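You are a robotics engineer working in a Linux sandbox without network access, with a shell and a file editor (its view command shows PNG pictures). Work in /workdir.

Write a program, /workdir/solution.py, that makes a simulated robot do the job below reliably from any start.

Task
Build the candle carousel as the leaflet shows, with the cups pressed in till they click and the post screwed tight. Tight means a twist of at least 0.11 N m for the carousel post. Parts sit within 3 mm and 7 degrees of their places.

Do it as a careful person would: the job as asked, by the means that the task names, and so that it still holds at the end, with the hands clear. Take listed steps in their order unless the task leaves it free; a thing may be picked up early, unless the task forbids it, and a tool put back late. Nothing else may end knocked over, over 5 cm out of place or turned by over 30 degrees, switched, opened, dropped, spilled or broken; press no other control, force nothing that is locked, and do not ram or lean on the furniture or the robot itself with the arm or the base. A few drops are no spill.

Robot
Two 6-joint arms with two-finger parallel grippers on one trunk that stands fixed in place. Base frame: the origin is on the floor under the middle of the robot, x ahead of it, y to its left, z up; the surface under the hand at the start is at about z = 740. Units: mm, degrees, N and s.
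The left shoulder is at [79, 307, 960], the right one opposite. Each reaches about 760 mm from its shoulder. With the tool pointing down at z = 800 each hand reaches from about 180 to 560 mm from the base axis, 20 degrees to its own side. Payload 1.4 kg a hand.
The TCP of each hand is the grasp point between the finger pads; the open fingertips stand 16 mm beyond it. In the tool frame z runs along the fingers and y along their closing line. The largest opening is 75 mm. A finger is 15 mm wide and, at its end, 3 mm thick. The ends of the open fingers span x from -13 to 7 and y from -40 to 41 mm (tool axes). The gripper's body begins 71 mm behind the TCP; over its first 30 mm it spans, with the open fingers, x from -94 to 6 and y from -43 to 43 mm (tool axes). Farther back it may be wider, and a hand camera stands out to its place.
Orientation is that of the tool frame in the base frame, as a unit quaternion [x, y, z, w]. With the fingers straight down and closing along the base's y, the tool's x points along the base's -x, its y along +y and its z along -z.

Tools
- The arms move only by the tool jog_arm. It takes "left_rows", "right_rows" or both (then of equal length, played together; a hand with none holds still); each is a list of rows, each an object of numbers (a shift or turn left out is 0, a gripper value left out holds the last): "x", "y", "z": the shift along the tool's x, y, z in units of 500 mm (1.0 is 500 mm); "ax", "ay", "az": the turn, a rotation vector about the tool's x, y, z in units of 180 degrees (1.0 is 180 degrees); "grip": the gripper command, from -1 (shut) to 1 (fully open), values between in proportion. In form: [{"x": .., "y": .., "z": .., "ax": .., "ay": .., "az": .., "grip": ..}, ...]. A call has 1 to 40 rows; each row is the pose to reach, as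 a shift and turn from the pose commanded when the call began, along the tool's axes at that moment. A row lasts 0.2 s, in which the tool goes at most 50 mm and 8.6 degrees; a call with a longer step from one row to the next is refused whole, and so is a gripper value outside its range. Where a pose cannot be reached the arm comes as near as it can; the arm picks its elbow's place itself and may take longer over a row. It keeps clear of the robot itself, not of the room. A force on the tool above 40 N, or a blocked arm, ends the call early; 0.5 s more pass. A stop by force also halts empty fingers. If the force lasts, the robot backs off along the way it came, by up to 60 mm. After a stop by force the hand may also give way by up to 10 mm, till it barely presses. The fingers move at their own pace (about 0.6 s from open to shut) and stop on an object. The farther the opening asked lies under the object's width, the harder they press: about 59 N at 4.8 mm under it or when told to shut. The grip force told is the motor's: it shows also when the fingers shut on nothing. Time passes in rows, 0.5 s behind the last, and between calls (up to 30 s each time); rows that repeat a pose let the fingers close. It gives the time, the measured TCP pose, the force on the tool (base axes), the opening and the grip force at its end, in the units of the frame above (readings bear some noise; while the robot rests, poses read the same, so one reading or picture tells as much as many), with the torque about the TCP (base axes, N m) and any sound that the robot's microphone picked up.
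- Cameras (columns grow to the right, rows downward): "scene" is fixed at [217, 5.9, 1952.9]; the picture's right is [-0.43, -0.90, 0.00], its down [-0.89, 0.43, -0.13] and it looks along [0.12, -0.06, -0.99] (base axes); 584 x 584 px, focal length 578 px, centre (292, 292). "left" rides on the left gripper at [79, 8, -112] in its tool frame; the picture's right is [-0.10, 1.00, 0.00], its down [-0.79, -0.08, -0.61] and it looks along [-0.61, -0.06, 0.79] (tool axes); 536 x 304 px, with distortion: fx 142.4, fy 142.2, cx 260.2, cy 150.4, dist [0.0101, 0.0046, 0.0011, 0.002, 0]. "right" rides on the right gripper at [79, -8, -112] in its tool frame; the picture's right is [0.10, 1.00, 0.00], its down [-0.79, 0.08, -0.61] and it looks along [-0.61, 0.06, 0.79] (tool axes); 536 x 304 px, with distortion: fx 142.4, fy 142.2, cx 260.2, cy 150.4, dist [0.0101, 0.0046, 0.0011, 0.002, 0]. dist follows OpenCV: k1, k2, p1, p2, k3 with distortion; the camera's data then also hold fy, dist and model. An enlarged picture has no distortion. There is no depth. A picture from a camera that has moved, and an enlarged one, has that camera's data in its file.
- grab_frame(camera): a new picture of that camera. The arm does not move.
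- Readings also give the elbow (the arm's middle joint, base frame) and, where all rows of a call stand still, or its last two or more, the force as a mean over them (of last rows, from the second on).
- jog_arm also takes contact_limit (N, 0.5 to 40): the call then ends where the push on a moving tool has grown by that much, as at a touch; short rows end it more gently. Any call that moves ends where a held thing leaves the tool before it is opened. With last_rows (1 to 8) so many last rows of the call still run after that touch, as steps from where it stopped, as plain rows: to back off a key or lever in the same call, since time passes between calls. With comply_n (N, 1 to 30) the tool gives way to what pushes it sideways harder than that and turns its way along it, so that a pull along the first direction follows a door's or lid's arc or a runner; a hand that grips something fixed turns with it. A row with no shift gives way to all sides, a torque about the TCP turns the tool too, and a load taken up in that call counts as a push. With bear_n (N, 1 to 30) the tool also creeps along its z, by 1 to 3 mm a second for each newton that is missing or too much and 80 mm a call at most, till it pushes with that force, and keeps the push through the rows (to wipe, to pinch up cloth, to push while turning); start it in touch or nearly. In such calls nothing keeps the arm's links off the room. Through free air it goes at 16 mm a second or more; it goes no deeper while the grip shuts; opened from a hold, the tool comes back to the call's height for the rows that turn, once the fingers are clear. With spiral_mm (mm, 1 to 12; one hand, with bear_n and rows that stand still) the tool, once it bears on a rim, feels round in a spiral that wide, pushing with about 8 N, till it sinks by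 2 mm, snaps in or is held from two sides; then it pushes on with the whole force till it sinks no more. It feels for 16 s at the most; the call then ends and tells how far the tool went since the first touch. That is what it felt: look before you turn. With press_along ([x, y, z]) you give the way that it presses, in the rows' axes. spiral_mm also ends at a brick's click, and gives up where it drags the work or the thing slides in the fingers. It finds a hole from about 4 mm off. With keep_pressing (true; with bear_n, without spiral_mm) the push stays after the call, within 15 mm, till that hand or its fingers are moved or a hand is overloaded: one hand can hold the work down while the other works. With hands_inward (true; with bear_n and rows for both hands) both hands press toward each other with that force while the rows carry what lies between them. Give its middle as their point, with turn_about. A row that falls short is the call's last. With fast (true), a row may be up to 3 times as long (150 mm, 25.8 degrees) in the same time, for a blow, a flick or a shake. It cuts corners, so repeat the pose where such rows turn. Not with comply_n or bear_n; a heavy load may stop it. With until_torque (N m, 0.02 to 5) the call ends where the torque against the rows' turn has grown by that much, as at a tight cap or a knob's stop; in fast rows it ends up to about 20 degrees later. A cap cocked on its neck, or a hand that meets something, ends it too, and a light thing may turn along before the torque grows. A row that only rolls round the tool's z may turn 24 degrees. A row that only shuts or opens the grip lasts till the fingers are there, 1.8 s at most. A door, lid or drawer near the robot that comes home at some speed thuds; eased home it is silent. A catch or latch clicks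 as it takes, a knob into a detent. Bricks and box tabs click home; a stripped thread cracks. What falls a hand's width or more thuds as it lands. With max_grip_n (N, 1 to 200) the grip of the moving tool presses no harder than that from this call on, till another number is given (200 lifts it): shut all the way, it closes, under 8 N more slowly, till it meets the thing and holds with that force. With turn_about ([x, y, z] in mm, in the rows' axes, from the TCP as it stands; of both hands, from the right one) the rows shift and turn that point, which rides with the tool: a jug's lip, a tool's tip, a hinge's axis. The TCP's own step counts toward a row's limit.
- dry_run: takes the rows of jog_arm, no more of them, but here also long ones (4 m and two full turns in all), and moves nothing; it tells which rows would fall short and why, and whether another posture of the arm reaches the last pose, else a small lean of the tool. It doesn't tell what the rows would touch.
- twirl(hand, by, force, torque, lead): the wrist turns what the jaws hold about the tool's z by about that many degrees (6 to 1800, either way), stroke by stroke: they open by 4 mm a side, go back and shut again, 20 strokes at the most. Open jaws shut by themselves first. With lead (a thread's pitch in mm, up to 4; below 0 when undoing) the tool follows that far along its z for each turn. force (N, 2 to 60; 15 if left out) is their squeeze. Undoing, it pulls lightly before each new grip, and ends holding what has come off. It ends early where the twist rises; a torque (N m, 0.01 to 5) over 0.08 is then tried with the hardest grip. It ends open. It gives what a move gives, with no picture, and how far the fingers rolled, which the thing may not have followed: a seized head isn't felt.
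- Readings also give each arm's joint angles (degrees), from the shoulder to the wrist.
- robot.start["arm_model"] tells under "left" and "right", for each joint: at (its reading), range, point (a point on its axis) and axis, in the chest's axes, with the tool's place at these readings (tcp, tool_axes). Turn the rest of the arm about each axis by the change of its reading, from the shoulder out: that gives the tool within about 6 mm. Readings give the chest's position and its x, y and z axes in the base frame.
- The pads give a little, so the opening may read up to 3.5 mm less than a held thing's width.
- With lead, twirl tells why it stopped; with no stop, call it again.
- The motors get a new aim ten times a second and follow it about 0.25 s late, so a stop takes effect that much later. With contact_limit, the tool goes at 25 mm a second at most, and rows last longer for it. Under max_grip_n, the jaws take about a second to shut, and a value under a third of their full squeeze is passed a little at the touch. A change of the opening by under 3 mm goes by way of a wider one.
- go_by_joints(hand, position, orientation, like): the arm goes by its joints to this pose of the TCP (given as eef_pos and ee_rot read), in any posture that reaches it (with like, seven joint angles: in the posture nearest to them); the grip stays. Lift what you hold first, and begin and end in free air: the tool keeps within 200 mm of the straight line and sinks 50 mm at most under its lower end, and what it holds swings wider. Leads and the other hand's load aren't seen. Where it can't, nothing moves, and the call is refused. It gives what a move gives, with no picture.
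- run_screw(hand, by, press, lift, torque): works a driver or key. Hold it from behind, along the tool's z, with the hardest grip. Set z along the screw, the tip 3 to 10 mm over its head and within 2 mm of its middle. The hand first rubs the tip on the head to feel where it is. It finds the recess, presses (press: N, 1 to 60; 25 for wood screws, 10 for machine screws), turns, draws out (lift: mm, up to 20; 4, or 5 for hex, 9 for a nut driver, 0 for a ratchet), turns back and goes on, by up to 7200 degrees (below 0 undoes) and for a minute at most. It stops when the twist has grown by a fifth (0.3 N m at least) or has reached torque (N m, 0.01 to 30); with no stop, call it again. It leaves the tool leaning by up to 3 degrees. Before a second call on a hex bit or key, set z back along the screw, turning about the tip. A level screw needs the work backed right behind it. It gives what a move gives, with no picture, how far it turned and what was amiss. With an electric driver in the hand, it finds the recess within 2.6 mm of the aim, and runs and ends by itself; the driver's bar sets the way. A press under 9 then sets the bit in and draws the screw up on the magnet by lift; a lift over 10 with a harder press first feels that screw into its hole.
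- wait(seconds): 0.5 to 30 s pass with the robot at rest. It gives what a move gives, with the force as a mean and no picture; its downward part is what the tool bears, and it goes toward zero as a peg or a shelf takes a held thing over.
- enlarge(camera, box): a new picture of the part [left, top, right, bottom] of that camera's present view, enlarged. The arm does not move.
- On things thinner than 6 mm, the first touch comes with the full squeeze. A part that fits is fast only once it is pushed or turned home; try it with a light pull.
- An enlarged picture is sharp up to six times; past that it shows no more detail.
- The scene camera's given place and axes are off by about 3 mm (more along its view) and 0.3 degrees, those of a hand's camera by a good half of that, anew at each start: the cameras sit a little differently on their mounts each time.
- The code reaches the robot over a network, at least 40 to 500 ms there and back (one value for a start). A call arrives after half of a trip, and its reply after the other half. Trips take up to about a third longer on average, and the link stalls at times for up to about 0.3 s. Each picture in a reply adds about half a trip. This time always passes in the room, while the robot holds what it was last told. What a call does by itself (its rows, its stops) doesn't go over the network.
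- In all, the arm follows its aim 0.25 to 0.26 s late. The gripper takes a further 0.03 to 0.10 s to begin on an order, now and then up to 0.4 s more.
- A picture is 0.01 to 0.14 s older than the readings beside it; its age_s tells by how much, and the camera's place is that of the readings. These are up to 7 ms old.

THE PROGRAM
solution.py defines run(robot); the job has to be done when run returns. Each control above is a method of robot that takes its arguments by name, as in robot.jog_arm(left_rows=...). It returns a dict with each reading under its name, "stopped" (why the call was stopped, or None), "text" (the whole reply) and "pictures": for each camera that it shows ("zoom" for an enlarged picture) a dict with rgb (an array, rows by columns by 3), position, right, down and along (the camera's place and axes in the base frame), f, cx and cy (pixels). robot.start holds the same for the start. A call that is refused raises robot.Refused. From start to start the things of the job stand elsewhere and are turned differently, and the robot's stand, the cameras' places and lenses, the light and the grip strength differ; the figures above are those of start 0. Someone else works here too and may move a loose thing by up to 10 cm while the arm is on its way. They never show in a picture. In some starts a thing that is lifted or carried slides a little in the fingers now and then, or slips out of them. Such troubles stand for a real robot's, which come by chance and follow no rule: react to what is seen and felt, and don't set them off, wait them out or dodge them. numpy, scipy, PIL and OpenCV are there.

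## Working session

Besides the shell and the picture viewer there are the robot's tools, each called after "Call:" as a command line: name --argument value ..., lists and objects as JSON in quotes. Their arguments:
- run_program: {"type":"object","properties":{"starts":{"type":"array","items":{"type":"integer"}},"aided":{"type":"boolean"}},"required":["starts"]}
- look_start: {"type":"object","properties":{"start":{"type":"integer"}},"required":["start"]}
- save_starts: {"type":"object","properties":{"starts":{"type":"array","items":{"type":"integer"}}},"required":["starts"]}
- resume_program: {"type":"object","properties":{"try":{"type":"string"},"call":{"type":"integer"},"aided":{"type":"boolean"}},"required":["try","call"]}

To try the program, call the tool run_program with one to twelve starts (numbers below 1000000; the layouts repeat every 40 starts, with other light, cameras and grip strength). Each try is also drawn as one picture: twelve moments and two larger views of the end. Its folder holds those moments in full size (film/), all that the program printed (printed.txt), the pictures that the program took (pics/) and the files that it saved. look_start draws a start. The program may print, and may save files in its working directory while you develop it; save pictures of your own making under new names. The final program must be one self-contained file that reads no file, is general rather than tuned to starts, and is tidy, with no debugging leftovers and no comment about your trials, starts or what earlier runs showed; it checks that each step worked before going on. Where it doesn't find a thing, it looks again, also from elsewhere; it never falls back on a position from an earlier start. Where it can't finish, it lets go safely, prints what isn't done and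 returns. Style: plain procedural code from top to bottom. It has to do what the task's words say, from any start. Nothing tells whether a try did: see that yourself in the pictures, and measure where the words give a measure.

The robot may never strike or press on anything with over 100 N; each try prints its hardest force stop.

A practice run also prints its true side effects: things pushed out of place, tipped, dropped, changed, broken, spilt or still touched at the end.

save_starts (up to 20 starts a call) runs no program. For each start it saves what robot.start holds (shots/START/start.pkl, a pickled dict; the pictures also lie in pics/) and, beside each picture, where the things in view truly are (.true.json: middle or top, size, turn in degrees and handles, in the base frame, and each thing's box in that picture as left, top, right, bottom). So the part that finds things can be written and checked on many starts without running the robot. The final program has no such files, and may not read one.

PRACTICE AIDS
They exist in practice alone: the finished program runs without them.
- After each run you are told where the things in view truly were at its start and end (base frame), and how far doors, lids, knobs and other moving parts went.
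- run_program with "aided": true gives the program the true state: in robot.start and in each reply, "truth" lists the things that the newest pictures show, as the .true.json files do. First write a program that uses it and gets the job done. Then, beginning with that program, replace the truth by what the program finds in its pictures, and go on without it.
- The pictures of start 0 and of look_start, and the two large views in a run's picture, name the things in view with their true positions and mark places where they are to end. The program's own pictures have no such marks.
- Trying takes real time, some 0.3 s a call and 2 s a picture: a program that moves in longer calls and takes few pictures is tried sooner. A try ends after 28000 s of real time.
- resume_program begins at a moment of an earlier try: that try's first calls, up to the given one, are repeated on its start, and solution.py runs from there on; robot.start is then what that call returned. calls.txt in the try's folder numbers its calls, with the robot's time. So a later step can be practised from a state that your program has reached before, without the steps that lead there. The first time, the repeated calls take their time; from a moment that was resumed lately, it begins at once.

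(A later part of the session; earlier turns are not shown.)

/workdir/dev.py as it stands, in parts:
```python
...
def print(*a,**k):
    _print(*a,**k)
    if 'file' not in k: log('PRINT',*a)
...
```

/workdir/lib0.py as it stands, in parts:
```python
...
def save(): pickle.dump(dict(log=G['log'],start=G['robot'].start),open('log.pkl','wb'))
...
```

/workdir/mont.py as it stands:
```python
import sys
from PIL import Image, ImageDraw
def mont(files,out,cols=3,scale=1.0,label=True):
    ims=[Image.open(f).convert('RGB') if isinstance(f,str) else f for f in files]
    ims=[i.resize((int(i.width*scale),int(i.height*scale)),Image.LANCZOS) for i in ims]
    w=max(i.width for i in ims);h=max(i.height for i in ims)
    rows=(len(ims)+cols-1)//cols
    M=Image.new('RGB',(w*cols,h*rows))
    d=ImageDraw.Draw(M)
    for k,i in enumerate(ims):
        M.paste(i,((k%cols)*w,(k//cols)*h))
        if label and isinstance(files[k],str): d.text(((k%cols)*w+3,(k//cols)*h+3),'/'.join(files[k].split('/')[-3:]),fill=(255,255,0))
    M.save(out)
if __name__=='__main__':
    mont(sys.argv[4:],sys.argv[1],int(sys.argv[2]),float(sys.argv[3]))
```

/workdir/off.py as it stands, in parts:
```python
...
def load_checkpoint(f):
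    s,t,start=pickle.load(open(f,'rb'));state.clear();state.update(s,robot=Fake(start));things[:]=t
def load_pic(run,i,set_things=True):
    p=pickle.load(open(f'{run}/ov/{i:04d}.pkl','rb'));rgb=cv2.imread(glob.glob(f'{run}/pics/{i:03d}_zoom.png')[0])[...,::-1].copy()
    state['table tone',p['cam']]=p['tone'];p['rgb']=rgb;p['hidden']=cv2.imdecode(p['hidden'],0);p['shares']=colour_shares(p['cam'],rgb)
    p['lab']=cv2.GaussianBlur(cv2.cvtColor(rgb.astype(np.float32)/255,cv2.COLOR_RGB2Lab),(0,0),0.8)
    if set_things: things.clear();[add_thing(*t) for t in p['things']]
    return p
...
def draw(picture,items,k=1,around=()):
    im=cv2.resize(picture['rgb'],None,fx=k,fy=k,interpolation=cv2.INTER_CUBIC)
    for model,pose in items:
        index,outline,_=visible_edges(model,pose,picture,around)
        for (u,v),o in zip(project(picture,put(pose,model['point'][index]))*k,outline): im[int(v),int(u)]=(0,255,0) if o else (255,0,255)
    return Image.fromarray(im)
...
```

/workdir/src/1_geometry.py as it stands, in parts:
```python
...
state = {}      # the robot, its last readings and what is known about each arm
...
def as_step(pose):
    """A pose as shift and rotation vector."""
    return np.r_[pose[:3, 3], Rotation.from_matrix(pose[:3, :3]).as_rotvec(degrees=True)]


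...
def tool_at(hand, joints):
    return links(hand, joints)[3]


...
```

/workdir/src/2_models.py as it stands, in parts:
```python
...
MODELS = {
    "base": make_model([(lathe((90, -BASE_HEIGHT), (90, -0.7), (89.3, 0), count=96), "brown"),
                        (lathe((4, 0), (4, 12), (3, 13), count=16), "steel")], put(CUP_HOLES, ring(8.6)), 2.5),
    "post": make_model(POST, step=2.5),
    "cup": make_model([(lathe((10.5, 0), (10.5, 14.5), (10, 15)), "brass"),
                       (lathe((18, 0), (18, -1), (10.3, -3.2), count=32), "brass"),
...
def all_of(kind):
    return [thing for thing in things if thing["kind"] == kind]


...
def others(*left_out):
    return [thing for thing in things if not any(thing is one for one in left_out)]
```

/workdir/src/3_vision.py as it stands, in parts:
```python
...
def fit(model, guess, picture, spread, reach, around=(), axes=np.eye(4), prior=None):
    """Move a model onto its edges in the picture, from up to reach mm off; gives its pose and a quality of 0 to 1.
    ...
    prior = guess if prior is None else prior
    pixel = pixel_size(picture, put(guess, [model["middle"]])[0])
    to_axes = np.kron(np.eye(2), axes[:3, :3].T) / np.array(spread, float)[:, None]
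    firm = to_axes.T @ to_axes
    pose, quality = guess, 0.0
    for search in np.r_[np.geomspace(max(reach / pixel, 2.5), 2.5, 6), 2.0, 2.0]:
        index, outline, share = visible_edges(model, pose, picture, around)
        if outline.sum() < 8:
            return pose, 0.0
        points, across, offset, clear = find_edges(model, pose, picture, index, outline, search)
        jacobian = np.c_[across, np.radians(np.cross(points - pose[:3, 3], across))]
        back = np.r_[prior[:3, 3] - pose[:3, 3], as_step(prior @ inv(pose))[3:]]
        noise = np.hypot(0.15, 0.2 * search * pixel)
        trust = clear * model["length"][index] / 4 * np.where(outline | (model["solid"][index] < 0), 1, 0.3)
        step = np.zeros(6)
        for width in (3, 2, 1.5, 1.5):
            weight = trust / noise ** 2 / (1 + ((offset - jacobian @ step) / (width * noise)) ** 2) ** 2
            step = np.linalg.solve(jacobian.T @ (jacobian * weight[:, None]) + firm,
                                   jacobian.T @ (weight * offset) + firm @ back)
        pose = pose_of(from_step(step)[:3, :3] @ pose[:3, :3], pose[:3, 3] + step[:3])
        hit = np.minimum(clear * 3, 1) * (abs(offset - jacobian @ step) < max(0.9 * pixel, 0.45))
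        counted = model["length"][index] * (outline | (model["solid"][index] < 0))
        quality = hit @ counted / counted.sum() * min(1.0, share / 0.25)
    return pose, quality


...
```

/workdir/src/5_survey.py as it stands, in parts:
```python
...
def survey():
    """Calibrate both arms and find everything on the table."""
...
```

```bash
cd /workdir && cat src/5_survey.py src/6_x.py dev.py off.py build.sh tr.py; ls runs runs/010* | head -80
```

```text
# ---------------------------------------------------------------- finding the things

def resting(height, pitch=0.0, roll=0.0):
    return shift(z=TABLE + height) @ turn(Y, pitch) @ turn(X, roll)


ALL_ROUND = np.arange(0.0, 360, 12)
# How each kind can lie on the table, the likeliest way first, and the turns that look different.
RESTING = {
    "base": [(resting(BASE_HEIGHT), np.arange(0.0, 90, 7.5))],
    "full rack": [(resting(0), np.arange(0.0, 360, 6))],
    "vane rack": [(resting(0), np.arange(0.0, 180, 4))],
    "hub": [(resting(17), np.arange(0.0, 60, 7.5)), (resting(26.4, 143), ALL_ROUND[::2]), (resting(27, 180), [0])],
    "cup": [(resting(13), [0]), (resting(15, 180), [0]), (resting(14, 48), ALL_ROUND[::2]),
            (resting(16, 117.5), ALL_ROUND[::2])],
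    "candle": [(resting(6.5, 90), ALL_ROUND), (resting(0), [0])],
    "post": [(resting(10, 90), np.arange(0.0, 360, 6)), (resting(0), [0])],
    "vane": [(resting(*way), ALL_ROUND) for way in ((6.2, -3.7, -76), (26, 0, 0), (7, -8.3, 90), (18.5, 6.6, 144),
                                                    (11.5, 11, 10), (12, -20, -35), (22, 15, -70))],
}
# The colour that gives each kind away, its height, its least area, and how far it may lie from the middle.
CLUES = {"base": ("brown", 20, 7000, 45), "full rack": ("wood", 25, 2500, 90), "vane rack": ("wood", 25, 2500, 90),
         "hub": ("brown", 20, 1500, 25), "cup": ("brass", 15, 150, 18), "candle": ("red", 8, 150, 25),
         "post": ("wood", 10, 1000, 50), "vane": ("steel", 15, 130, 32)}
GOOD_FIT = 0.55


def corners_of(thing):
    return put(thing["pose"], MODELS[thing["kind"]]["corners"])


def recognise(kind, picture, place, around, reach=None):
    """The pose and quality of the best fitting thing of this kind near a place."""
    model, best = MODELS[kind], (None, 0.0)
    levels = [0.0] + [corners_of(thing)[:, 2].min() - TABLE + top for thing in around
                      for support, top in (("base", BASE_HEIGHT), ("vane rack", 26), ("candle rack", 28))
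                      if thing["kind"] == support and kind in PARTS and state["dropped"]
                      and model_gaps(place[None, None], np.zeros(1), placed([thing]))[0] < 20]
    for rank, (level, (rest, yaws)) in enumerate((level, way) for level in levels for way in RESTING[kind]):
        poses = shift(z=level) @ turn(Z, np.array(yaws, float)) @ rest
        middles = put(poses, [model["middle"]])[:, 0]
        place_here = on_level(picture, project(picture, [place])[0], middles[0, 2])
        poses = shift(*(place_here - middles).T) @ poses
        loose = (3, 1.5, 1.5) if tilt_of(rest) < 1 and kind != "base" else (8, 6, 6)
        for guess in match(model, poses, picture, reach or CLUES[kind][3], around)[:2]:
            pose, quality = fit(model, guess, picture, (15, 15, *loose, 15), 2.5 + model["radius"] / 12, around)
            if quality - 0.05 * (rank > 0) > best[1]:
                best = pose, quality - 0.05 * (rank > 0)
        if best[1] > 0.85:
            break
    return best


def collect(kind, count, pictures):
    """Add things of one kind that the pictures show, till there are this many."""
    colour, height, area, _ = CLUES[kind]
    clues = [(pixels, place, picture) for picture in pictures for pixels, place in patches(picture, colour, height, area)]
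    found = []
    for _, place, picture in sorted(clues, key=lambda clue: -clue[0])[:40]:
        if all(norm(place - seen) > 22 or quality < 0.8 for quality, _, seen in found):
            pose, quality = recognise(kind, picture, place, things)
            if quality > GOOD_FIT:
                found.append((quality, pose, place))
    model = MODELS[kind]
    for _, pose, _ in sorted(found, key=lambda entry: -entry[0]):
        middle = put(pose, [model["middle"]])[0]
        apart = all(norm(middle - middle_of(thing)) > 0.6 * model["radius"] for thing in all_of(kind))
        if apart and len(all_of(kind)) < count:
            add_thing(kind, pose)
    return len(all_of(kind)) == count


def look_at(hand, point, distance, unlike=()):
    """Bring the hand's camera to where it sees a point from steeply above, and otherwise than from the given postures."""
    bearing = np.degrees(np.arctan2(*(point - arm_root(hand)[:3, 3])[1::-1]))
    swing, tilt, off_axis, farther = grid(np.arange(-90, 91, 22.5), np.arange(-40, 51, 6), (6, 13, 20),
                                          (1, 1.1, 1.25, 1.45, 1.7))
    tools = pointing(bearing + swing, tilt)
    sight = (tools @ turn(Y, -off_axis))[:, :3, 2]
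    tools[:, :3, 3] = point - sight * (distance * farther)[:, None] - put(tools, [state[hand]["mount"][:3, 3]])[:, 0]
    joints = joints_for(hand, tools)
    cost = np.degrees(np.arccos(-sight[:, 2])) + 50 * (farther - 1) + 0.15 * abs(swing) + 0.3 * off_axis
    for posture in unlike:
        cost += 80 * np.exp(-(norm(joints - posture, axis=1) / 70) ** 2)
    usable = np.flatnonzero(joint_room(hand, joints) > 5)
    gaps = gaps_at(hand, joints[usable], carried_by(hand), others(state[hand]["load"])) if len(usable) else 0
    usable = usable[np.all(gaps > np.array([20, 60 if state["floor"] == TABLE else 0]), -1)]
    if not len(usable):
        raise Trouble(f"the {hand} camera cannot be brought to look there")
    best = joints[usable[np.argmin(cost[usable])]]
    take_turn(hand)
    travel(hand, best)
    return best


def nearer_hand(point):
    return "left" if point[1] > 0 else "right"


def table_pictures(round_number):
    """Pictures that cover the table; each round looks from other places."""
    pictures = []
    for hand in HANDS:
        for x in (230, 420, 620):
            spot = np.array([x, 280 * SIDE[hand], TABLE]) + (dice.uniform(-70, 70, 3) * [1, 1.5, 0] if round_number else 0)
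            seen = state.setdefault(("seen from", hand, x), [])
            seen.append(look_at(hand, spot, 340, seen[-2:]))
            pictures += [snap(hand, spot + slab((-110, 110), ys, [0])) for ys in ((-400, 30), (-30, 400))]
    return pictures


def map_table(pictures):
    """Find the table's edges, the wall beside it and the leaflet on it, from where the table's colour shows."""
    xs, ys = np.arange(60.0, 1040, 4), np.arange(-900.0, 800, 4)
    cells = np.column_stack(grid(xs, ys, [TABLE]))
    blue = np.zeros((len(xs), len(ys)), np.float32)
    for picture in pictures:
        pixels = project(picture, cells).reshape(len(xs), len(ys), 2).astype(np.float32)
        blue = np.maximum(blue, cv2.remap(picture["shares"]["table"] * (1 - picture["hidden"]), pixels, None,
                                          cv2.INTER_LINEAR))
    across, along = ys[(blue > 0.6).sum(0) > 35], xs[(blue > 0.6).sum(1) > 50]
    state["table"] = np.array([[min(along.min(), 170), across.min()], [along.max() + 100, across.max()]])
    state["wall"] = across.max() + 100
    foot = np.ones((21, 121), np.float32)
    foot[10:, 8:-8] = -1
    best = []
    for yaw in np.arange(-12.0, 13, 2):
        canvas = cv2.warpAffine(np.pad(foot, ((15, 15), (0, 0))), cv2.getRotationMatrix2D((60, 25), yaw, 1), (121, 51))
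        _, score, _, (column, row) = cv2.minMaxLoc(cv2.matchTemplate(blue - 0.5, canvas, cv2.TM_CCORR)[100:])
        best.append((score, xs[100 + row + 25] - 6, ys[column + 60], yaw))
    _, x, y, yaw = max(best)
    add_thing("leaflet", shift(x, y, TABLE) @ turn(Z, yaw))


def find_all(wanted, pictures):
    """Collect the wanted numbers of things; while some are missing, look again from elsewhere."""
    for round_number in range(1, 5):
        if all([len(all_of(kind)) == count or collect(kind, count, pictures) for kind, count in wanted.items()]):
            return True
        if round_number < 4:
            pictures += table_pictures(round_number)
            pictures += [snap("scene", slab((x, x + 330), (y, y + 330), [TABLE])) for x in (150, 450)
                         for y in (-690, -380, -70, 240)] if round_number == 2 else []
    return False


# ---------------------------------------------------------------- calibration

def set_up(robot):
    state.clear()
    things.clear()
    state.update(robot=robot, reading=robot.start, floor=TABLE + 232, wall=560.0, sightings=[], dropped=False,
                 table=np.array([[90.0, -850], [1000, 700]]))
    for hand in HANDS:
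        mount = inv(tool_at(hand, told_joints(hand))) @ camera_pose(robot.start["pictures"][hand])
        state[hand] = {"offsets": np.zeros(6), "slack": np.zeros(6), "told mount": mount, "mount": mount, "load": None}


def calibrate_camera(hand):
    """Find where the camera really sits on the hand, from how it sees the fingertips."""
    picture = snap(hand, put(tool_of(hand), slab((-30, 6), (-48, 48), (-20, 16))))
    picture["fingers"] = []
    model = make_model(finger_solids(opening_of(hand))[:2], step=0.8)
    guesses = picture["tool"] @ shift(*grid((-2.5, 2.5), (-2.5, 2.5), [0]))
    pose, quality = max((fit(model, guess, picture, (3, 3, 3, 0.02, 0.02, 0.02), 4, prior=picture["tool"])
                         for guess in guesses), key=lambda result: result[1])
    if quality > 0.4:
        state[hand]["mount"] = inv(pose) @ picture["eye"]
    return quality > 0.4


def solve_offsets(base):
    """Choose the joints' offsets so that all sightings agree on one base, lying level on the table."""
    def base_pose(values):
        return shift(values[12], values[13], TABLE + BASE_HEIGHT) @ turn(Z, values[14])

    def errors(values):
        parts = [values[:12] / 3]
        for hand, joints, seen in state["sightings"]:
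            offsets = values[:12].reshape(2, 6)[HANDS.index(hand)]
            error = inv(base_pose(values)) @ tool_at(hand, joints + offsets) @ seen
            error = error @ turn(Z, -90 * np.round(yaw_of(error) / 90))
            parts.append(as_step(error) / [1, 1, 1.3, 0.35, 0.35, 0.5])
        return np.concatenate(parts)

    start = np.r_[state["left"]["offsets"], state["right"]["offsets"], base["pose"][:2, 3], yaw_of(base["pose"])]
    values = least_squares(errors, start, loss="soft_l1", f_scale=1.5).x
    state["left"]["offsets"], state["right"]["offsets"], base["pose"] = values[:6], values[6:12], base_pose(values)


def calibrate_arm(hand, base, distances):
    """Look at the base from several sides and distances, and correct the joints' readings by it."""
    postures = [joints + state[hand]["offsets"] for side, joints, _ in state["sightings"] if side == hand]
    sighted = 0
    for distance in distances * 2:
        postures.append(look_at(hand, base["pose"][:3, 3], distance, postures))
        picture = snap(hand, corners_of(base), 15 if sighted else 40)
        pose, quality = recognise("base", picture, middle_of(base), others(base), 60)
        if quality > GOOD_FIT:
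            pose, quality = fit(MODELS["base"], pose, picture, (30, 30, 30, 10, 10, 10), 2, others(base))
            state["sightings"].append((hand, picture["joints"], inv(picture["tool"]) @ pose))
            solve_offsets(base)
            sighted += 1
        if sighted == len(distances):
            return
    if sighted < 2:
        raise Trouble(f"the {hand} camera does not see the base well enough")


def survey():
    """Calibrate both arms and find everything on the table."""
    for hand in HANDS:
        move(hand, shift(z=70) @ tool_of(hand), 30)
    for hand in HANDS:
        park(hand)
    for hand in HANDS:
        set_fingers(hand, FULL_OPENING)
        for x in (400, 300, 500):
            look_at(hand, np.array([x, 100 * SIDE[hand], TABLE]), 400)
            if calibrate_camera(hand):
                break
        else:
            raise Trouble(f"the {hand} camera does not see the fingers")
    if not find_all({"base": 1}, [snap("right", slab((280, 680), (-300, 200), [TABLE]))]):
        raise Trouble("the base was not found")
    base = all_of("base")[0]
    for hand in HANDS[::-1]:
        calibrate_arm(hand, base, [340, 340, 400, 340])
    state["floor"] = TABLE + 212
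    pictures = table_pictures(0)
    map_table(pictures)
    complete = find_all({"full rack": 1, "vane rack": 1, "hub": 1, "cup": 4, "vane": 6}, pictures)
    if not all_of("full rack"):
        raise Trouble("the rack with the candles was not found")
    rack = all_of("full rack")[0]
    rack["kind"] = "candle rack"
    for kind, seat in [("post", RACKED_POST)] + [("candle", seat) for seat in RACKED_CANDLES]:
        add_thing(kind, rack["pose"] @ seat, rack)
    state["floor"] = TABLE
    for hand in HANDS[::-1]:
        calibrate_arm(hand, base, [220, 220, 260])
    return complete
PARTS=("post","cup","candle","hub","vane")
def run(robot):
    set_up(robot)
    print(survey())


# ======== development hooks (not part of the solution)
import pickle as _pk, time as _tm, traceback as _tb, os as _os
np.set_printoptions(precision=2,suppress=True,linewidth=170)
_L=open('dev.txt','w');_D=dict(n=0,calls=0,truth={},rec=[],t0=_tm.time());_os.makedirs('ov',exist_ok=True)
def log(*a): print(f"[{_D['calls']}]",*a,file=_L,flush=True)
_print=print
def print(*a,**k):
    _print(*a,**k)
    if 'file' not in k: log('PRINT',*a)
class _Robot:
    def __init__(s,r): s.r=r;s.start=r.start;s.Refused=r.Refused;_D['truth0']=r.start.get('truth')
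    def __getattr__(s,n):
        def f(**k):
            _D['calls']+=1;r=getattr(s.r,n)(**k)
            if r.get('truth'): _D['truth']=r['truth']
            if r.get('stopped'): log('STOP',n,r['stopped'])
            t=r['text']
            if n!='enlarge':
                ex=[l for l in t.split('\n') if not any(l.startswith(x) for x in('time','left_','right_','chest','left joints','right joints'))]
                if ex: log('TEXT',n,' | '.join(ex)[:400])
            return r
        return f
_develop=develop
def develop(camera,raw):
    p=_develop(camera,raw);p['rgb']=raw['rgb'];p['id']=_D['calls'];p['cam']=camera
    _pk.dump({k:v for k,v in p.items() if k not in('shares','lab','rgb','hidden')}|dict(hidden=cv2.imencode('.png',p['hidden'])[1],things=[(t['kind'],t['pose']) for t in things],tone=state['table tone',camera],truth=_D['truth']),open(f"ov/{p['id']:04d}.pkl",'wb'))
    return p
def overlay(picture,items,name):
    im=picture['rgb'].copy()
    for model,pose in items:
        index,outline,_=visible_edges(model,pose,picture,())
        for (u,v),o in zip(project(picture,put(pose,model['point'][index])),outline):
            im[int(v),int(u)]=(0,255,0) if o else (255,0,255)
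    cv2.putText(im,name,(3,12),0,.4,(255,255,0));cv2.imwrite(f"ov/{name.split()[0]}.png",im[...,::-1])
_recognise=recognise
def recognise(kind,picture,place,*a,**k):
    pose,q=_recognise(kind,picture,place,*a,**k);_D['n']+=1
    log('recognise',kind,'pic',picture['id'],place.round(),'q %.2f'%q,'' if pose is None else (put(pose,[MODELS[kind]['middle']])[0].round(1),Rotation.from_matrix(pose[:3,:3]).as_euler('ZYX',degrees=True).round()),'t%.0f'%(_tm.time()-_D['t0']))
    if pose is not None: overlay(picture,[(MODELS[kind],pose)],f"{picture['id']:04d}_{_D['n']}_{kind.replace(' ','')} {q:.2f}")
    return pose,q
_solve=solve_offsets
def solve_offsets(base):
    _solve(base);log('offsets',state['left']['offsets'],state['right']['offsets'],base['pose'][:2,3],'%.1f'%yaw_of(base['pose']))
_calcam=calibrate_camera
def calibrate_camera(hand):
    r=_calcam(hand);log('mount',hand,r,state[hand]['told mount'][:3,3],state[hand]['mount'][:3,3]);return r
_NAMES={'base':'carousel base','candle':'small red candle','hub':'rotor hub','vane':'rotor vane','cup':'candle cup','post':'carousel post'}
def dump_things(truth=None):
    for t in things:
        m=middle_of(t);o=''
        c=[x for x in (truth or _D['truth0'] or []) if x['name']==_NAMES.get(t['kind'],t['kind'])]
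        if c: x=min(c,key=lambda x:norm(m-x['centre']));o=f"err {m-x['centre']} true yaw {x['yaw']} tilt {x['tilt']}"
        log('THING',t['kind'],m.round(1),Rotation.from_matrix(t['pose'][:3,:3]).as_euler('ZYX',degrees=True).round(),'done' if t['done'] else '',o)
def checkpoint(name): _pk.dump(({k:v for k,v in state.items() if k!='robot'},things,state['robot'].start),open(name+'.pkl','wb'));log('CHECKPOINT',name)
_survey=survey
def survey():
    r=_survey();dump_things();log('table',state['table'].ravel());checkpoint('survey');return r
_run=run
def run(robot):
    try: _run(_Robot(robot))
    except Exception: log(_tb.format_exc());_print(_tb.format_exc()[-600:])
    log('END real %.0f s cpu %.0f s'%(_tm.time()-_D['t0'],_tm.process_time()))
"""offline harness: loads the sources without run()"""
import glob,pickle,json,time,os,sys
for _f in sorted(glob.glob('/workdir/src/[0-9]*.py')): exec(compile(open(_f).read(),_f,'exec'))
np.set_printoptions(precision=2,suppress=True,linewidth=170)
class Fake:
    def __init__(s,start): s.start=start
def set_joints(hand,q):
    q=q-state[hand]['offsets'];state['reading']=dict(state['reading']);state['reading'][hand+'_joint angles']=np.insert(q,2,0);state['reading'][hand+'_eef_pos']=tool_at(hand,q)[:3,3]
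def fake_start(n):
    set_up(Fake(pickle.load(open(f'/workdir/shots/{n}/start.pkl','rb'))))
    for h in HANDS: set_joints(h,joints_for(h, shift(300, 390 * SIDE[h], 1060) @ pointing(20 * SIDE[h], 20)))
def load_checkpoint(f):
    s,t,start=pickle.load(open(f,'rb'));state.clear();state.update(s,robot=Fake(start));things[:]=t
def load_pic(run,i,set_things=True):
    p=pickle.load(open(f'{run}/ov/{i:04d}.pkl','rb'));rgb=cv2.imread(glob.glob(f'{run}/pics/{i:03d}_zoom.png')[0])[...,::-1].copy()
    state['table tone',p['cam']]=p['tone'];p['rgb']=rgb;p['hidden']=cv2.imdecode(p['hidden'],0);p['shares']=colour_shares(p['cam'],rgb)
    p['lab']=cv2.GaussianBlur(cv2.cvtColor(rgb.astype(np.float32)/255,cv2.COLOR_RGB2Lab),(0,0),0.8)
    if set_things: things.clear();[add_thing(*t) for t in p['things']]
    return p
from PIL import Image
from mont import mont
def draw(picture,items,k=1,around=()):
    im=cv2.resize(picture['rgb'],None,fx=k,fy=k,interpolation=cv2.INTER_CUBIC)
    for model,pose in items:
        index,outline,_=visible_edges(model,pose,picture,around)
        for (u,v),o in zip(project(picture,put(pose,model['point'][index]))*k,outline): im[int(v),int(u)]=(0,255,0) if o else (255,0,255)
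    return Image.fromarray(im)
def euler(T): return Rotation.from_matrix(T[:3,:3]).as_euler('ZYX',degrees=True)
#!/bin/bash
# build.sh [dev]
cd /workdir; cat src/[0-9]*.py > solution.py; [ "$1" = dev ] && cat dev.py >> solution.py; python -m py_compile solution.py && wc -l solution.py
import json,sys
for s in sys.argv[1:]:
    T={}
    for c in ['scene','left','right']:
        for t in json.load(open(f'shots/{s}/pics/000_{c}.true.json'))['things']:
            T[(t['name'],tuple(t['centre']))]=t
    print('start',s, json.load(open(f'shots/{s}/pics/000_scene.json'))['position'])
    by={}
    for k,t in T.items(): by.setdefault(t['name'],[]).append(t)
    for n,l in by.items():
        print('  ',n,l[0]['size'],' '.join('(%d,%d,%d y%d t%d)'%(*t['centre'],t['yaw'],t['tilt']) for t in l))
runs:
002_start0
003_start0
004_start0
004_start4
004_start9
005_start14
005_start15
005_start2
005_start3
005_start8
006_start3
007_start3
007_start6
008_start4
009_start4
010_start17
010_start4
010_start8

runs/010_start17:
calls.txt
dev.txt
film
film.png
ov
pics
printed.txt
solution.py

runs/010_start4:
calls.txt
dev.txt
film
film.png
ov
pics
printed.txt
solution.py
survey.pkl

runs/010_start8:
dev.txt
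film
film.png
ov
pics
printed.txt
solution.py
```

```bash
cd /workdir && cat runs/010_start4/dev.txt | cut -c1-200 | head -120; ls runs/010_start4/pics | head -50; ls runs/010_start4/ov | grep pkl; head -30 runs/010_start4/calls.txt
```

```text
[7] mount left True [  78.04    8.08 -113.11] [  80.83    6.15 -113.04]
[11] mount right True [  79.08   -8.54 -112.49] [  80.33  -10.66 -113.56]
[12] recognise base pic 12 [ 397. -118.  760.] q 0.95 (array([ 407.8, -100.7,  757.2]), array([78.,  1.,  0.])) t12
[14] recognise base pic 14 [ 408. -101.  757.] q 0.96 (array([ 408.2, -102. ,  757.8]), array([78.,  1.,  0.])) t13
[14] offsets [0. 0. 0. 0. 0. 0.] [-0.    0.31 -0.04 -0.93 -0.5   0.13] [412.48 -94.69] 77.9
[16] recognise base pic 16 [412. -95. 756.] q 0.84 (array([410.4, -96.3, 754.7]), array([78.,  0., -0.])) t16
[16] offsets [0. 0. 0. 0. 0. 0.] [ 0.    0.92 -1.07 -0.33 -0.83 -0.57] [411.71 -93.34] 78.6
[18] recognise base pic 18 [412. -93. 756.] q 0.85 (array([413.2, -92.3, 761.2]), array([79.,  1., -0.])) t19
[18] offsets [0. 0. 0. 0. 0. 0.] [ 0.   -0.17  0.55 -1.11 -0.92  0.06] [409.71 -92.8 ] 78.1
[20] recognise base pic 20 [410. -93. 756.] q 0.79 (array([409.3, -92.4, 756.5]), array([78.,  0.,  1.])) t22
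[20] offsets [0. 0. 0. 0. 0. 0.] [ 0.   -0.32  0.74 -1.2  -0.85  0.19] [409.82 -92.99] 78.0
[23] recognise base pic 23 [410. -93. 756.] q 0.56 (array([ 418.2, -128.2,  765.1]), array([40., -4., -2.])) t27
[23] offsets [ 4.83  2.39 -0.79 -9.21  6.66 31.29] [-12.11  -0.3    0.71  -1.21  -0.85   0.29] [ 445.61 -170.75] 65.7
[26] recognise base pic 26 [ 446. -171.  756.] q 0.10 (array([ 491.8, -252.7,  764.1]), array([29., -4.,  7.])) t30
[28] recognise base pic 28 [ 446. -171.  756.] q 0.33 (array([ 438.6, -166.8,  764.4]), array([86.,  3.,  6.])) t32
[30] recognise base pic 30 [ 446. -171.  756.] q 0.17 (array([ 479. , -262.2,  762.1]), array([ 9., -9.,  1.])) t34
[32] recognise base pic 32 [ 446. -171.  756.] q 0.18 (array([ 537.6, -255.2,  757.2]), array([38., -5., -0.])) t36
[34] recognise base pic 34 [ 446. -171.  756.] q 0.81 (array([ 414.6, -123.5,  737.1]), array([5., 9., 4.])) t38
[34] offsets [-2.49 -1.16  2.79  1.75 -0.37  1.78] [ 0.19 -0.32  0.73 -1.2  -0.85  0.22] [409.09 -91.73] 78.1
[37] recognise base pic 37 [409. -92. 756.] q 0.51 (array([407.5, -85.2, 749.5]), array([-11.,   0.,   0.])) t42
[39] recognise base pic 39 [409. -92. 756.] q 0.83 (array([410.5, -86.4, 759.3]), array([-10.,   0.,  -1.])) t45
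[39] offsets [-2.09 -0.66  2.16  2.07 -0.41  1.43] [ 0.55 -0.32  0.74 -1.2  -0.85  0.19] [407.77 -89.61] 78.5
[58] recognise full rack pic 44 [408. 174. 765.] q 0.89 (array([413.3, 187.2, 836.5]), array([-100.,    0.,    0.])) t63
[58] recognise full rack pic 54 [ 382. -419.  765.] q 0.02 (array([ 303.7, -303. ,  840.5]), array([-90.,  -0.,  -0.])) t63
[58] recognise full rack pic 55 [406. 136. 765.] q 0.82 (array([413.1, 177.7, 841.4]), array([-100.,    1.,    0.])) t63
[58] recognise full rack pic 51 [ 376. -415.  765.] q 0.33 (array([ 384.5, -422.4,  844.2]), array([87.,  4., -3.])) t64
[58] recognise full rack pic 55 [ 384. -299.  765.] q 0.06 (array([ 425.9, -385.1,  840.4]), array([24., -0.,  0.])) t64
[58] recognise full rack pic 41 [390. 200. 765.] q 0.79 (array([407.6, 184.4, 837.1]), array([-100.,    1.,    1.])) t64
[58] recognise full rack pic 45 [418. 249. 765.] q 0.83 (array([412.6, 186.8, 836.2]), array([-100.,    1.,    1.])) t65
[58] recognise full rack pic 42 [403. 228. 765.] q 0.94 (array([409.3, 185.1, 835. ]), array([-100.,    1.,    0.])) t65
[58] recognise full rack pic 52 [ 377. -308.  765.] q 0.48 (array([ 387.9, -372.2,  840.1]), array([89.,  1., -3.])) t65
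[58] recognise vane rack pic 54 [ 382. -419.  765.] q 0.88 (array([ 384.5, -417.1,  752.5]), array([89., -0.,  0.])) t65
[58] recognise vane rack pic 55 [ 384. -299.  765.] q 0.60 (array([ 386.9, -394.7,  749.1]), array([89.,  1., -6.])) t65
[58] recognise vane rack pic 52 [ 377. -308.  765.] q 1.00 (array([ 382.5, -413.3,  751.2]), array([89.,  1., -1.])) t66
[58] recognise hub pic 52 [ 255. -330.  760.] q 0.90 (array([ 267.9, -342.7,  739.5]), array([ 170.,   40., -169.])) t66
[58] recognise hub pic 41 [ 269. -289.  760.] q 0.92 (array([ 251.9, -298.4,  756.2]), array([ 180.,   -4., -176.])) t66
[58] recognise cup pic 52 [ 239. -212.  755.] q 0.90 (array([ 239.4, -212.6,  756.2]), array([-179.,   -3., -179.])) t66
[58] recognise cup pic 41 [258. 198. 755.] q 0.88 (array([258.6, 197.5, 753.5]), array([180.,  -1., 177.])) t66
[58] recognise cup pic 45 [411. 408. 755.] q 0.89 (array([412.6, 408.4, 751.8]), array([-178.,   -1., -179.])) t66
[58] recognise cup pic 44 [504. 280. 755.] q 0.89 (array([505.4, 279.8, 756. ]), array([2., 0., 1.])) t66
[58] recognise vane pic 47 [844. 168. 755.] q 0.19 (array([902.4, 130.5, 756.8]), array([ 88.,  15., -70.])) t67
[58] recognise vane pic 52 [186.  -1. 755.] q 0.95 (array([194.8, -11.8, 752. ]), array([108.,  -3., -75.])) t67
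[58] recognise vane pic 54 [ 394. -636.  755.] q 0.94 (array([ 390.5, -623.7,  749.9]), array([-92.,  -4., -75.])) t67
[58] recognise vane pic 45 [801. 261. 755.] q 0.32 (array([833.5, 235.5, 748.2]), array([179.,   8., 145.])) t68
[58] recognise vane pic 55 [ 466. -305.  755.] q 0.91 (array([ 482.6, -305.1,  749.9]), array([162.,  -4., -75.])) t68
[58] recognise vane pic 58 [772. 442. 755.] q 0.62 (array([779. , 520.8, 749.5]), array([143.,   0., -79.])) t69
[58] recognise vane pic 54 [ 483. -402.  755.] q 0.87 (array([ 486.1, -414.5,  753.3]), array([ 79.,  -5., -76.])) t69
[58] recognise vane pic 54 [ 433. -549.  755.] q 0.84 (array([ 415.8, -537.4,  766. ]), array([-0.,  2., -1.])) t70
[58] recognise vane pic 51 [ 290. -474.  755.] q 0.96 (array([ 297.6, -464.7,  747. ]), array([-136.,   -5.,  -75.])) t70
[58] recognise vane pic 44 [ 469. -283.  755.] q 0.88 (array([ 484.1, -297.1,  743.3]), array([163.,  -5., -69.])) t70
[58] recognise vane pic 47 [712.  73. 755.] q 0.77 (array([719.9,  43.5, 749. ]), array([116.,  -0., -66.])) t71
[58] recognise vane pic 52 [ 439. -302.  755.] q 0.61 (array([ 463.2, -275.8,  750.1]), array([-122.,   21.,  -71.])) t72
[60] recognise base pic 60 [408. -90. 756.] q 0.92 (array([404.4, -90.8, 757.7]), array([79., -0.,  1.])) t78
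[60] offsets [-2.02 -0.66  2.16  2.08 -0.4   1.39] [ 0.54 -0.36  0.82 -1.26 -0.83  0.41] [407.33 -89.86] 78.4
[63] recognise base pic 63 [407. -90. 756.] q 0.88 (array([405. , -92. , 758.8]), array([78.,  0.,  1.])) t85
[63] offsets [-1.96 -0.67  2.16  2.09 -0.39  1.37] [ 0.6  -0.26  0.7  -1.21 -0.76  0.51] [406.94 -90.11] 78.3
[65] recognise base pic 65 [407. -90. 756.] q 0.80 (array([405.4, -89.9, 757.5]), array([77.,  0., -0.])) t89
[65] offsets [-1.9  -0.69  2.18  2.11 -0.37  1.28] [ 0.53 -0.05  0.4  -1.   -0.81  0.68] [406.61 -90.09] 78.0
[68] recognise base pic 68 [407. -90. 756.] q 0.81 (array([401.5, -88.9, 758.1]), array([78.,  1., -1.])) t95
[68] offsets [-2.05  0.48  0.3   3.23 -0.47  1.13] [ 0.46 -0.06  0.41 -1.   -0.81  0.65] [406.86 -90.59] 78.0
[70] recognise base pic 70 [407. -91. 756.] q 0.86 (array([405.1, -90.1, 757.9]), array([78.,  0., -0.])) t98
[70] offsets [-2.14  0.51  0.35  3.2  -0.54  1.17] [ 0.54 -0.05  0.41 -1.   -0.81  0.68] [406.57 -90.04] 78.0
[72] recognise base pic 72 [407. -90. 756.] q 0.72 (array([406.1, -89.6, 758.3]), array([78., -0.,  0.])) t100
[72] offsets [-2.16  0.55  0.33  3.22 -0.58  1.16] [ 0.59 -0.06  0.41 -1.   -0.81  0.65] [406.4  -89.81] 78.1
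[72] THING base [406.4 -89.8 756.5] [78.  0.  0.]  err [-0.6   7.19  0.5 ] true yaw -149.0 tilt 0
[72] THING leaflet [ 649.2 -152.9  872.5] [8. 0. 0.]  
[72] THING candle rack [410.  186.1 748.5] [-100.    1.    0.]  
[72] THING vane rack [ 382.5 -413.3  751.2] [89.  1. -1.]  
[72] THING hub [ 251.9 -298.4  756.2] [ 180.   -4. -176.]  err [-6.11 44.62 -5.76] true yaw -159.0 tilt 0
[72] THING cup [ 239.4 -212.6  756.2] [-179.   -3. -179.]  err [-2.63  1.37  2.22] true yaw 119.0 tilt 0
[72] THING cup [505.4 279.8 756. ] [2. 0. 1.]  err [-17.57  16.8    2.05] true yaw -32.0 tilt 0
[72] THING cup [412.6 408.4 751.8] [-178.   -1. -179.]  err [-19.37  12.41  -2.16] true yaw -126.0 tilt 0
[72] THING cup [258.6 197.5 753.5] [180.  -1. 177.]  err [-16.41   9.51  -0.5 ] true yaw 147.0 tilt 0
[72] THING vane [ 297.6 -464.7  747. ] [-136.   -5.  -75.]  err [ 7.63  5.29 -2.97] true yaw -137.0 tilt 76
[72] THING vane [194.8 -11.8 752. ] [108.  -3. -75.]  err [-8.22 -1.79  2.01] true yaw 106.0 tilt 76
[72] THING vane [ 390.5 -623.7  749.9] [-92.  -4. -75.]  err [13.53  6.34 -0.07] true yaw -94.0 tilt 76
[72] THING vane [ 482.6 -305.1  749.9] [162.  -4. -75.]  err [ 3.57  7.85 -0.1 ] true yaw 160.0 tilt 76
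[72] THING vane [ 486.1 -414.5  753.3] [ 79.  -5. -76.]  err [5.07 9.51 3.3 ] true yaw 77.0 tilt 76
[72] THING vane [ 415.8 -537.4  766. ] [-0.  2. -1.]  err [11.83  3.65 -3.99] true yaw -3.0 tilt 3
[72] THING post [394.6 101.4 838. ] [-100.    1.    0.]  
[72] THING candle [425.3 274.4 780.6] [-100.    1.    0.]  err [-17.66  12.35  -7.41] true yaw -102.0 tilt 0
[72] THING candle [418.4 235.  780.1] [-100.    1.    0.]  err [-16.58  11.96  -7.89] true yaw -102.0 tilt 0
[72] THING candle [411.5 195.6 779.6] [-100.    1.    0.]  err [-15.49  11.57  -8.38] true yaw -102.0 tilt 0
[72] THING candle [404.6 156.2 779.1] [-100.    1.    0.]  err [-14.41  11.17  -8.86] true yaw -102.0 tilt 0
[72] table [ 160. -728.  916.  540.]
[72] CHECKPOINT survey
[72] PRINT True
[72] END real 101 s cpu 20 s
000_left.json
000_left.png
000_right.json
000_right.png
000_scene.json
000_scene.png
009_zoom.json
009_zoom.png
014_zoom.json
014_zoom.png
015_zoom.json
015_zoom.png
017_zoom.json
017_zoom.png
020_zoom.json
020_zoom.png
022_zoom.json
022_zoom.png
025_zoom.json
025_zoom.png
029_zoom.json
029_zoom.png
032_zoom.json
032_zoom.png
035_zoom.json
035_zoom.png
038_zoom.json
038_zoom.png
040_zoom.json
040_zoom.png
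043_zoom.json
043_zoom.png
047_zoom.json
047_zoom.png
050_zoom.json
050_zoom.png
052_zoom.json
052_zoom.png
053_zoom.json
053_zoom.png
056_zoom.json
056_zoom.png
057_zoom.json
057_zoom.png
059_zoom.json
059_zoom.png
060_zoom.json
060_zoom.png
064_zoom.json
064_zoom.png
0007.pkl
0011.pkl
0012.pkl
0014.pkl
0016.pkl
0018.pkl
0020.pkl
0023.pkl
0026.pkl
0028.pkl
0030.pkl
0032.pkl
0034.pkl
0037.pkl
0039.pkl
0041.pkl
0042.pkl
0044.pkl
0045.pkl
0047.pkl
0048.pkl
0051.pkl
0052.pkl
0054.pkl
0055.pkl
0057.pkl
0058.pkl
0060.pkl
0063.pkl
0065.pkl
0068.pkl
0070.pkl
0072.pkl
1 2.6 s jog_arm
2 5.3 s jog_arm
3 7.2 s jog_arm
4 9.0 s jog_arm
5 9.9 s jog_arm
6 13.2 s jog_arm
7 13.4 s enlarge
8 14.5 s jog_arm
9 17.6 s jog_arm
10 21.1 s jog_arm
11 21.3 s enlarge
12 21.6 s enlarge
13 23.5 s jog_arm
14 23.7 s enlarge
15 27.3 s jog_arm
16 27.5 s enlarge
17 31.6 s jog_arm
18 31.7 s enlarge
19 36.2 s jog_arm
20 36.4 s enlarge
21 40.9 s jog_arm
22 45.6 s jog_arm
23 45.7 s enlarge
24 47.7 s jog_arm
25 50.6 s jog_arm
26 50.7 s enlarge
27 54.1 s jog_arm
28 54.2 s enlarge
29 57.4 s jog_arm
30 57.5 s enlarge
```

View /workdir/runs/010_start4/film.png

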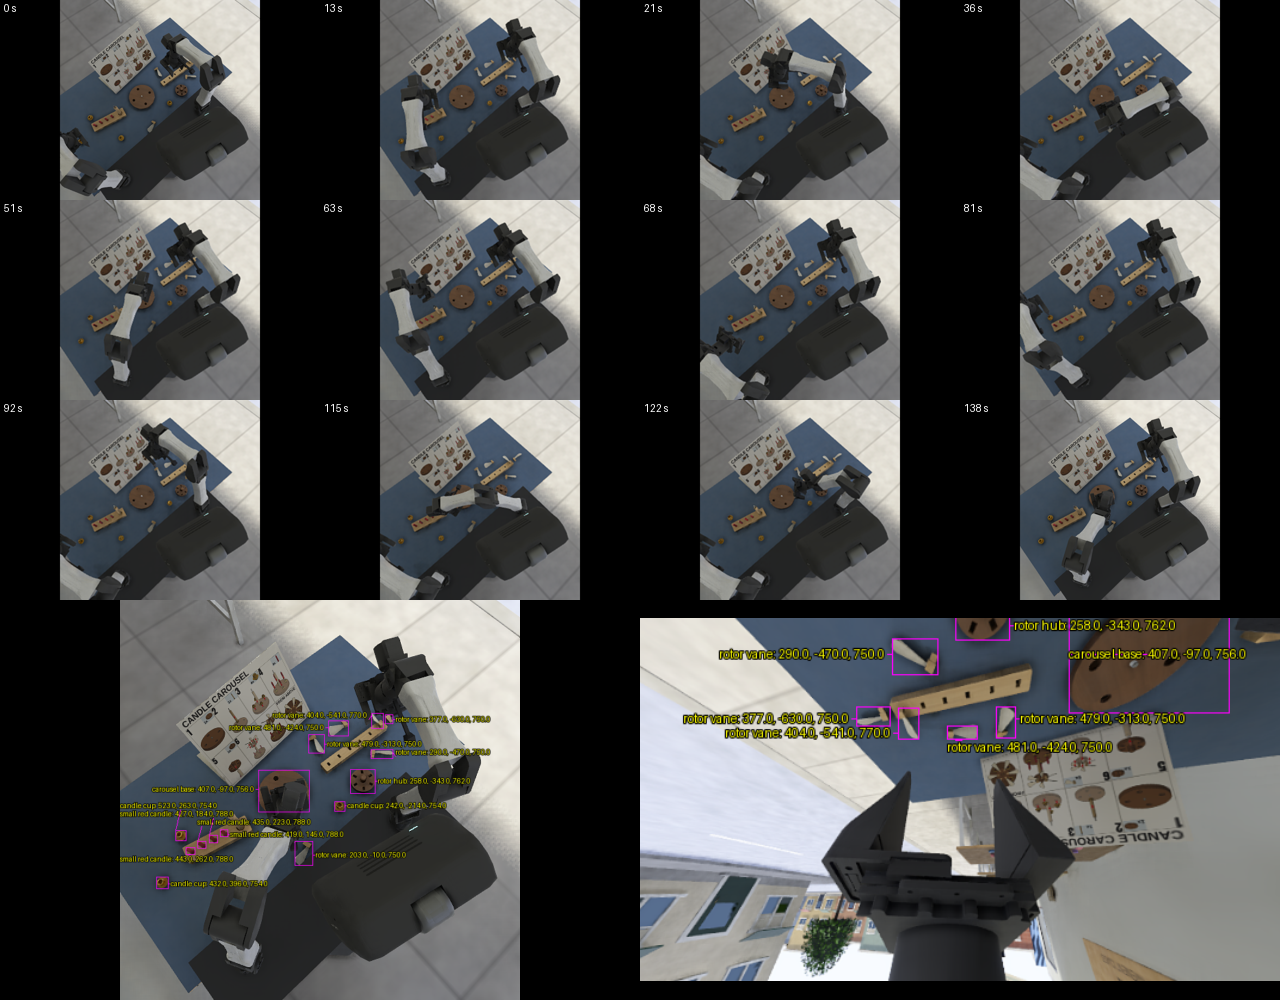

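```bash
cd /workdir && python - <<'E'
import re
s=open('off.py').read()
s=s.replace("rgb=cv2.imread(glob.glob(f'{run}/pics/{i:03d}_zoom.png')[0])[...,::-1].copy()","k=sorted(glob.glob(f'{run}/ov/*.pkl')).index(f'{run}/ov/{i:04d}.pkl');rgb=cv2.imread(sorted(glob.glob(f'{run}/pics/*_zoom.png'),key=lambda f:int(os.path.basename(f).split('_')[0]))[k])[...,::-1].copy()")
open('off.py','w').write(s)
E
ls runs/010_start4/pics/*_zoom.png | wc -l; ls runs/010_start4/ov/*.pkl | wc -l
cat > x2.py <<'E'
from off import *
run='runs/010_start4'
load_checkpoint(run+'/survey.pkl')
ims=[]
for i in (12,14,16,18,20,23,26,28,30,32,34,37,39,60,63,65,68,70,72):
    p=load_pic(run,i,False); ims.append(Image.fromarray(p['rgb']))
for k,im in enumerate(ims): im.save(f'/tmp/m{k:02d}.png')
E
python x2.py; python mont.py v/a.png 4 0.6 /tmp/m??.png
```

```text
33
33
```

View /workdir/v/a.png

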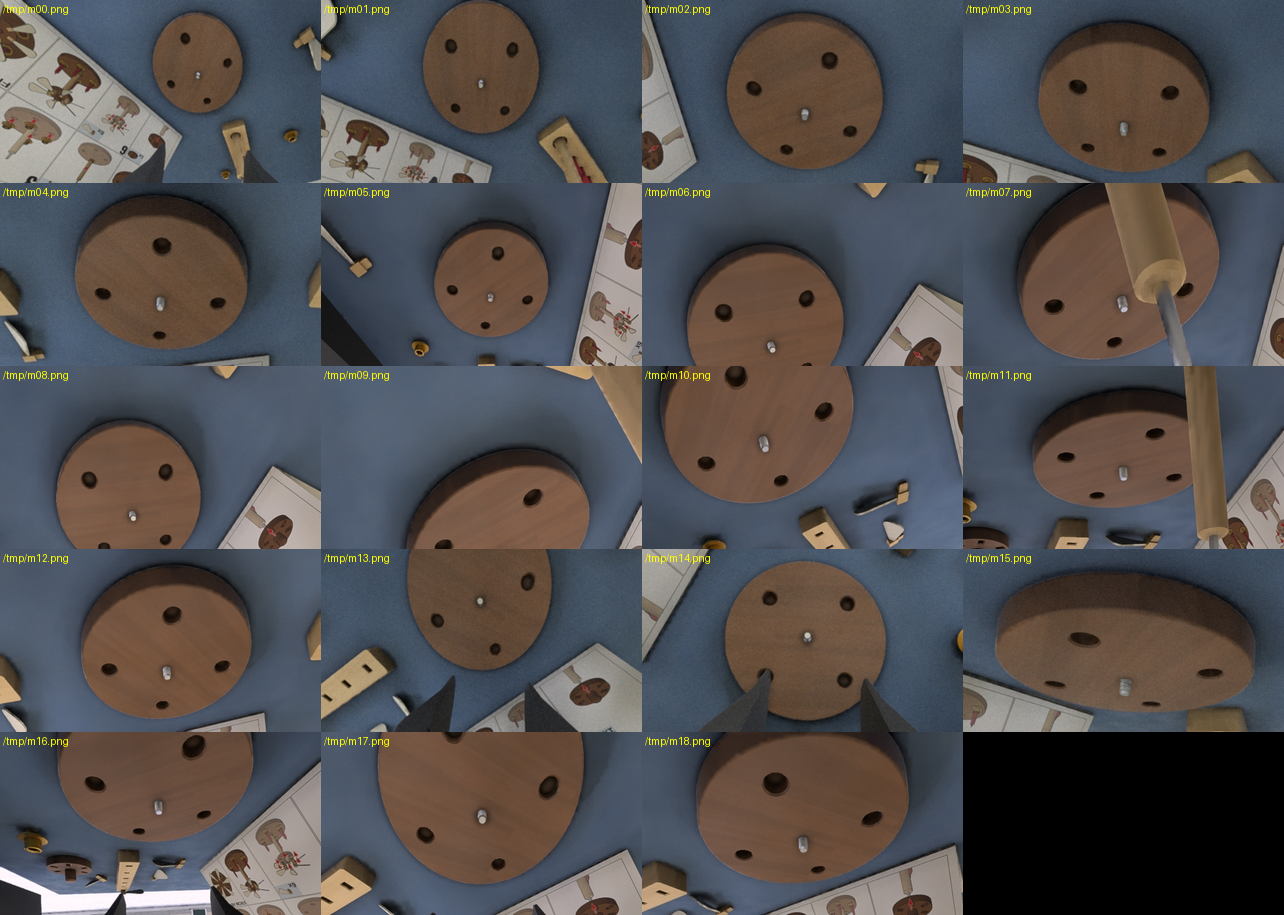

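```bash
cd /workdir && python - <<'E'
s=open('src/3_vision.py').read()
s=s.replace("""            return pose, 0.0
        points, across""","""            return pose, 0.0
        points, across""")
s=s.replace("""            step = np.linalg.solve(jacobian.T @ (jacobian * weight[:, None]) + firm,
                                   jacobian.T @ (weight * offset) + firm @ back)
""","""            picture["certainty"] = jacobian.T @ (jacobian * weight[:, None])
            step = np.linalg.solve(picture["certainty"] + firm, jacobian.T @ (weight * offset) + firm @ back)
""")
open('src/3_vision.py','w').write(s)
E
cat > x2.py <<'E'
from off import *
run='runs/010_start4'
load_checkpoint(run+'/survey.pkl')
base=all_of('base')[0];M=MODELS['base']
S=[];ims=[]
for i in (12,14,16,18,20,23,26,28,30,32,34,37,39,60,63,65,68,70,72):
    p=load_pic(run,i,False);h=p['cam']
    tool=tool_at(h,p['joints']+state[h]['offsets']);ch=tool@inv(p['tool'])
    p['tool']=tool;p['eye']=ch@p['eye'];p['fingers']=[np.c_[e[:,:3]@ch[:3,:3].T,e[:,3]-(e[:,:3]@ch[:3,:3].T)@ch[:3,3]] for e in p['fingers']]
    pose,q=fit(M,base['pose'],p,(30,30,30,10,10,10),10,others(base))
    pose,q=fit(M,pose,p,(30,30,30,10,10,10),2,others(base))
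    C=inv(p['certainty'])
    print(i,h,'q%.2f'%q,as_step(inv(base['pose'])@pose),'sd',np.sqrt(np.diag(C)),p['joints'].round())
    S.append((h,p['joints'],inv(tool)@pose,p['certainty'],pose,q))
    ims.append(draw(p,[(M,pose)],1,others(base)))
pickle.dump(S,open('/tmp/S.pkl','wb'))
for k,im in enumerate(ims): im.save(f'/tmp/m{k:02d}.png')
E
python x2.py; python mont.py v/a.png 3 0.8 /tmp/m0[1-5].png /tmp/m1[2-8].png
```

```text
12 right q0.96 [ 1.41 -0.24 -0.11  0.3  -0.2   0.  ] sd [0.08 0.08 0.25 0.18 0.18 0.12] [ 30.  18.  73.  77.  84. -23.]
14 right q0.95 [ 0.68 -0.81  0.2   0.32 -0.31 -0.02] sd [0.07 0.07 0.19 0.15 0.15 0.1 ] [31. 22. 68. 76. 90.  2.]
16 right q0.84 [-1.5   0.36 -1.13  0.15 -0.05 -0.19] sd [0.05 0.09 0.15 0.09 0.09 0.1 ] [ 16.  21.  75.  82.  71. -82.]
18 right q0.85 [ 1.73 -1.89  0.31  0.32  0.27  0.16] sd [0.14 0.1  0.15 0.06 0.06 0.12] [ 34. -41. 138.  39.  93.   3.]
20 right q0.77 [ 1.77 -1.41  0.47  0.76 -0.12  0.35] sd [0.17 0.07 0.16 0.06 0.06 0.12] [ 72.   6.  96.  77. 135.  86.]
23 left q0.86 [-1.15  0.91  0.21  0.19  0.7  -0.03] sd [0.06 0.13 0.2  0.1  0.1  0.1 ] [ 38.  42.  40.  83.  69. -52.]
26 left q0.81 [1.   0.57 0.92 0.7  0.4  0.61] sd [0.09 0.09 0.25 0.24 0.13 0.13] [ 57.  26.  73.  55. 103.  -4.]
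28 left q0.63 [ 1.67 -1.2   0.25 -0.07  0.47  0.26] sd [0.05 0.17 0.13 0.07 0.06 0.13] [ 24.  -0. 110.  38.  51. -63.]
30 left q0.87 [ 1.46  1.02  0.26  0.02  0.14 -0.03] sd [0.07 0.07 0.17 0.19 0.14 0.1 ] [53. 40. 46. 74. 99. -5.]
32 left q0.67 [-0.02 -4.3  -2.82 -0.05 -0.2   1.05] sd [0.38 0.41 0.62 0.22 0.14 0.2 ] [ 47. -22. 122.  38.  85. -31.]
34 left q0.82 [ 1.06 -1.69 -0.27  0.18  1.09  0.54] sd [0.07 0.15 0.14 0.07 0.06 0.09] [ 21.  35.  55.  78.  43. -94.]
37 left q0.63 [ 1.47 -0.33 -0.06  0.47  0.12  0.47] sd [0.15 0.57 0.31 0.06 0.06 0.13] [-14. -17. 115.  76.  41. -89.]
39 left q0.83 [ 0.99 -0.69  1.14  0.77 -0.04  0.93] sd [0.17 0.05 0.16 0.06 0.06 0.1 ] [ 81.  24.  72.  66. 132.  67.]
60 right q0.93 [-0.57  1.73  0.57  0.78 -0.14  0.29] sd [0.1  0.12 0.11 0.22 0.21 0.11] [15. 60. 44. 81. 83. 52.]
63 right q0.88 [-1.97  1.11  1.94  0.66  0.45 -0.46] sd [0.07 0.07 0.1  0.11 0.11 0.1 ] [ 58.  57.  71.  73. 125. -57.]
65 right q0.82 [ 0.14  0.61  0.86 -0.27  0.28 -0.76] sd [0.09 0.11 0.06 0.03 0.03 0.13] [ 13.  -2. 155. -14.  61. -29.]
68 left q0.81 [-0.77  0.64  0.15 -0.1   0.37  0.07] sd [0.06 0.1  0.07 0.06 0.05 0.12] [ 43.  25. 110.  -4.  68. -22.]
70 left q0.89 [ 0.05  1.32  0.6  -0.18  0.14 -0.2 ] sd [0.08 0.08 0.09 0.09 0.09 0.1 ] [51. 62. 33. 63. 98. 20.]
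72 left q0.72 [ 0.2   0.32  1.5   0.14 -0.06  0.29] sd [0.1  0.07 0.08 0.05 0.05 0.11] [ 62.  17. 116.  -1. 116.  22.]
```

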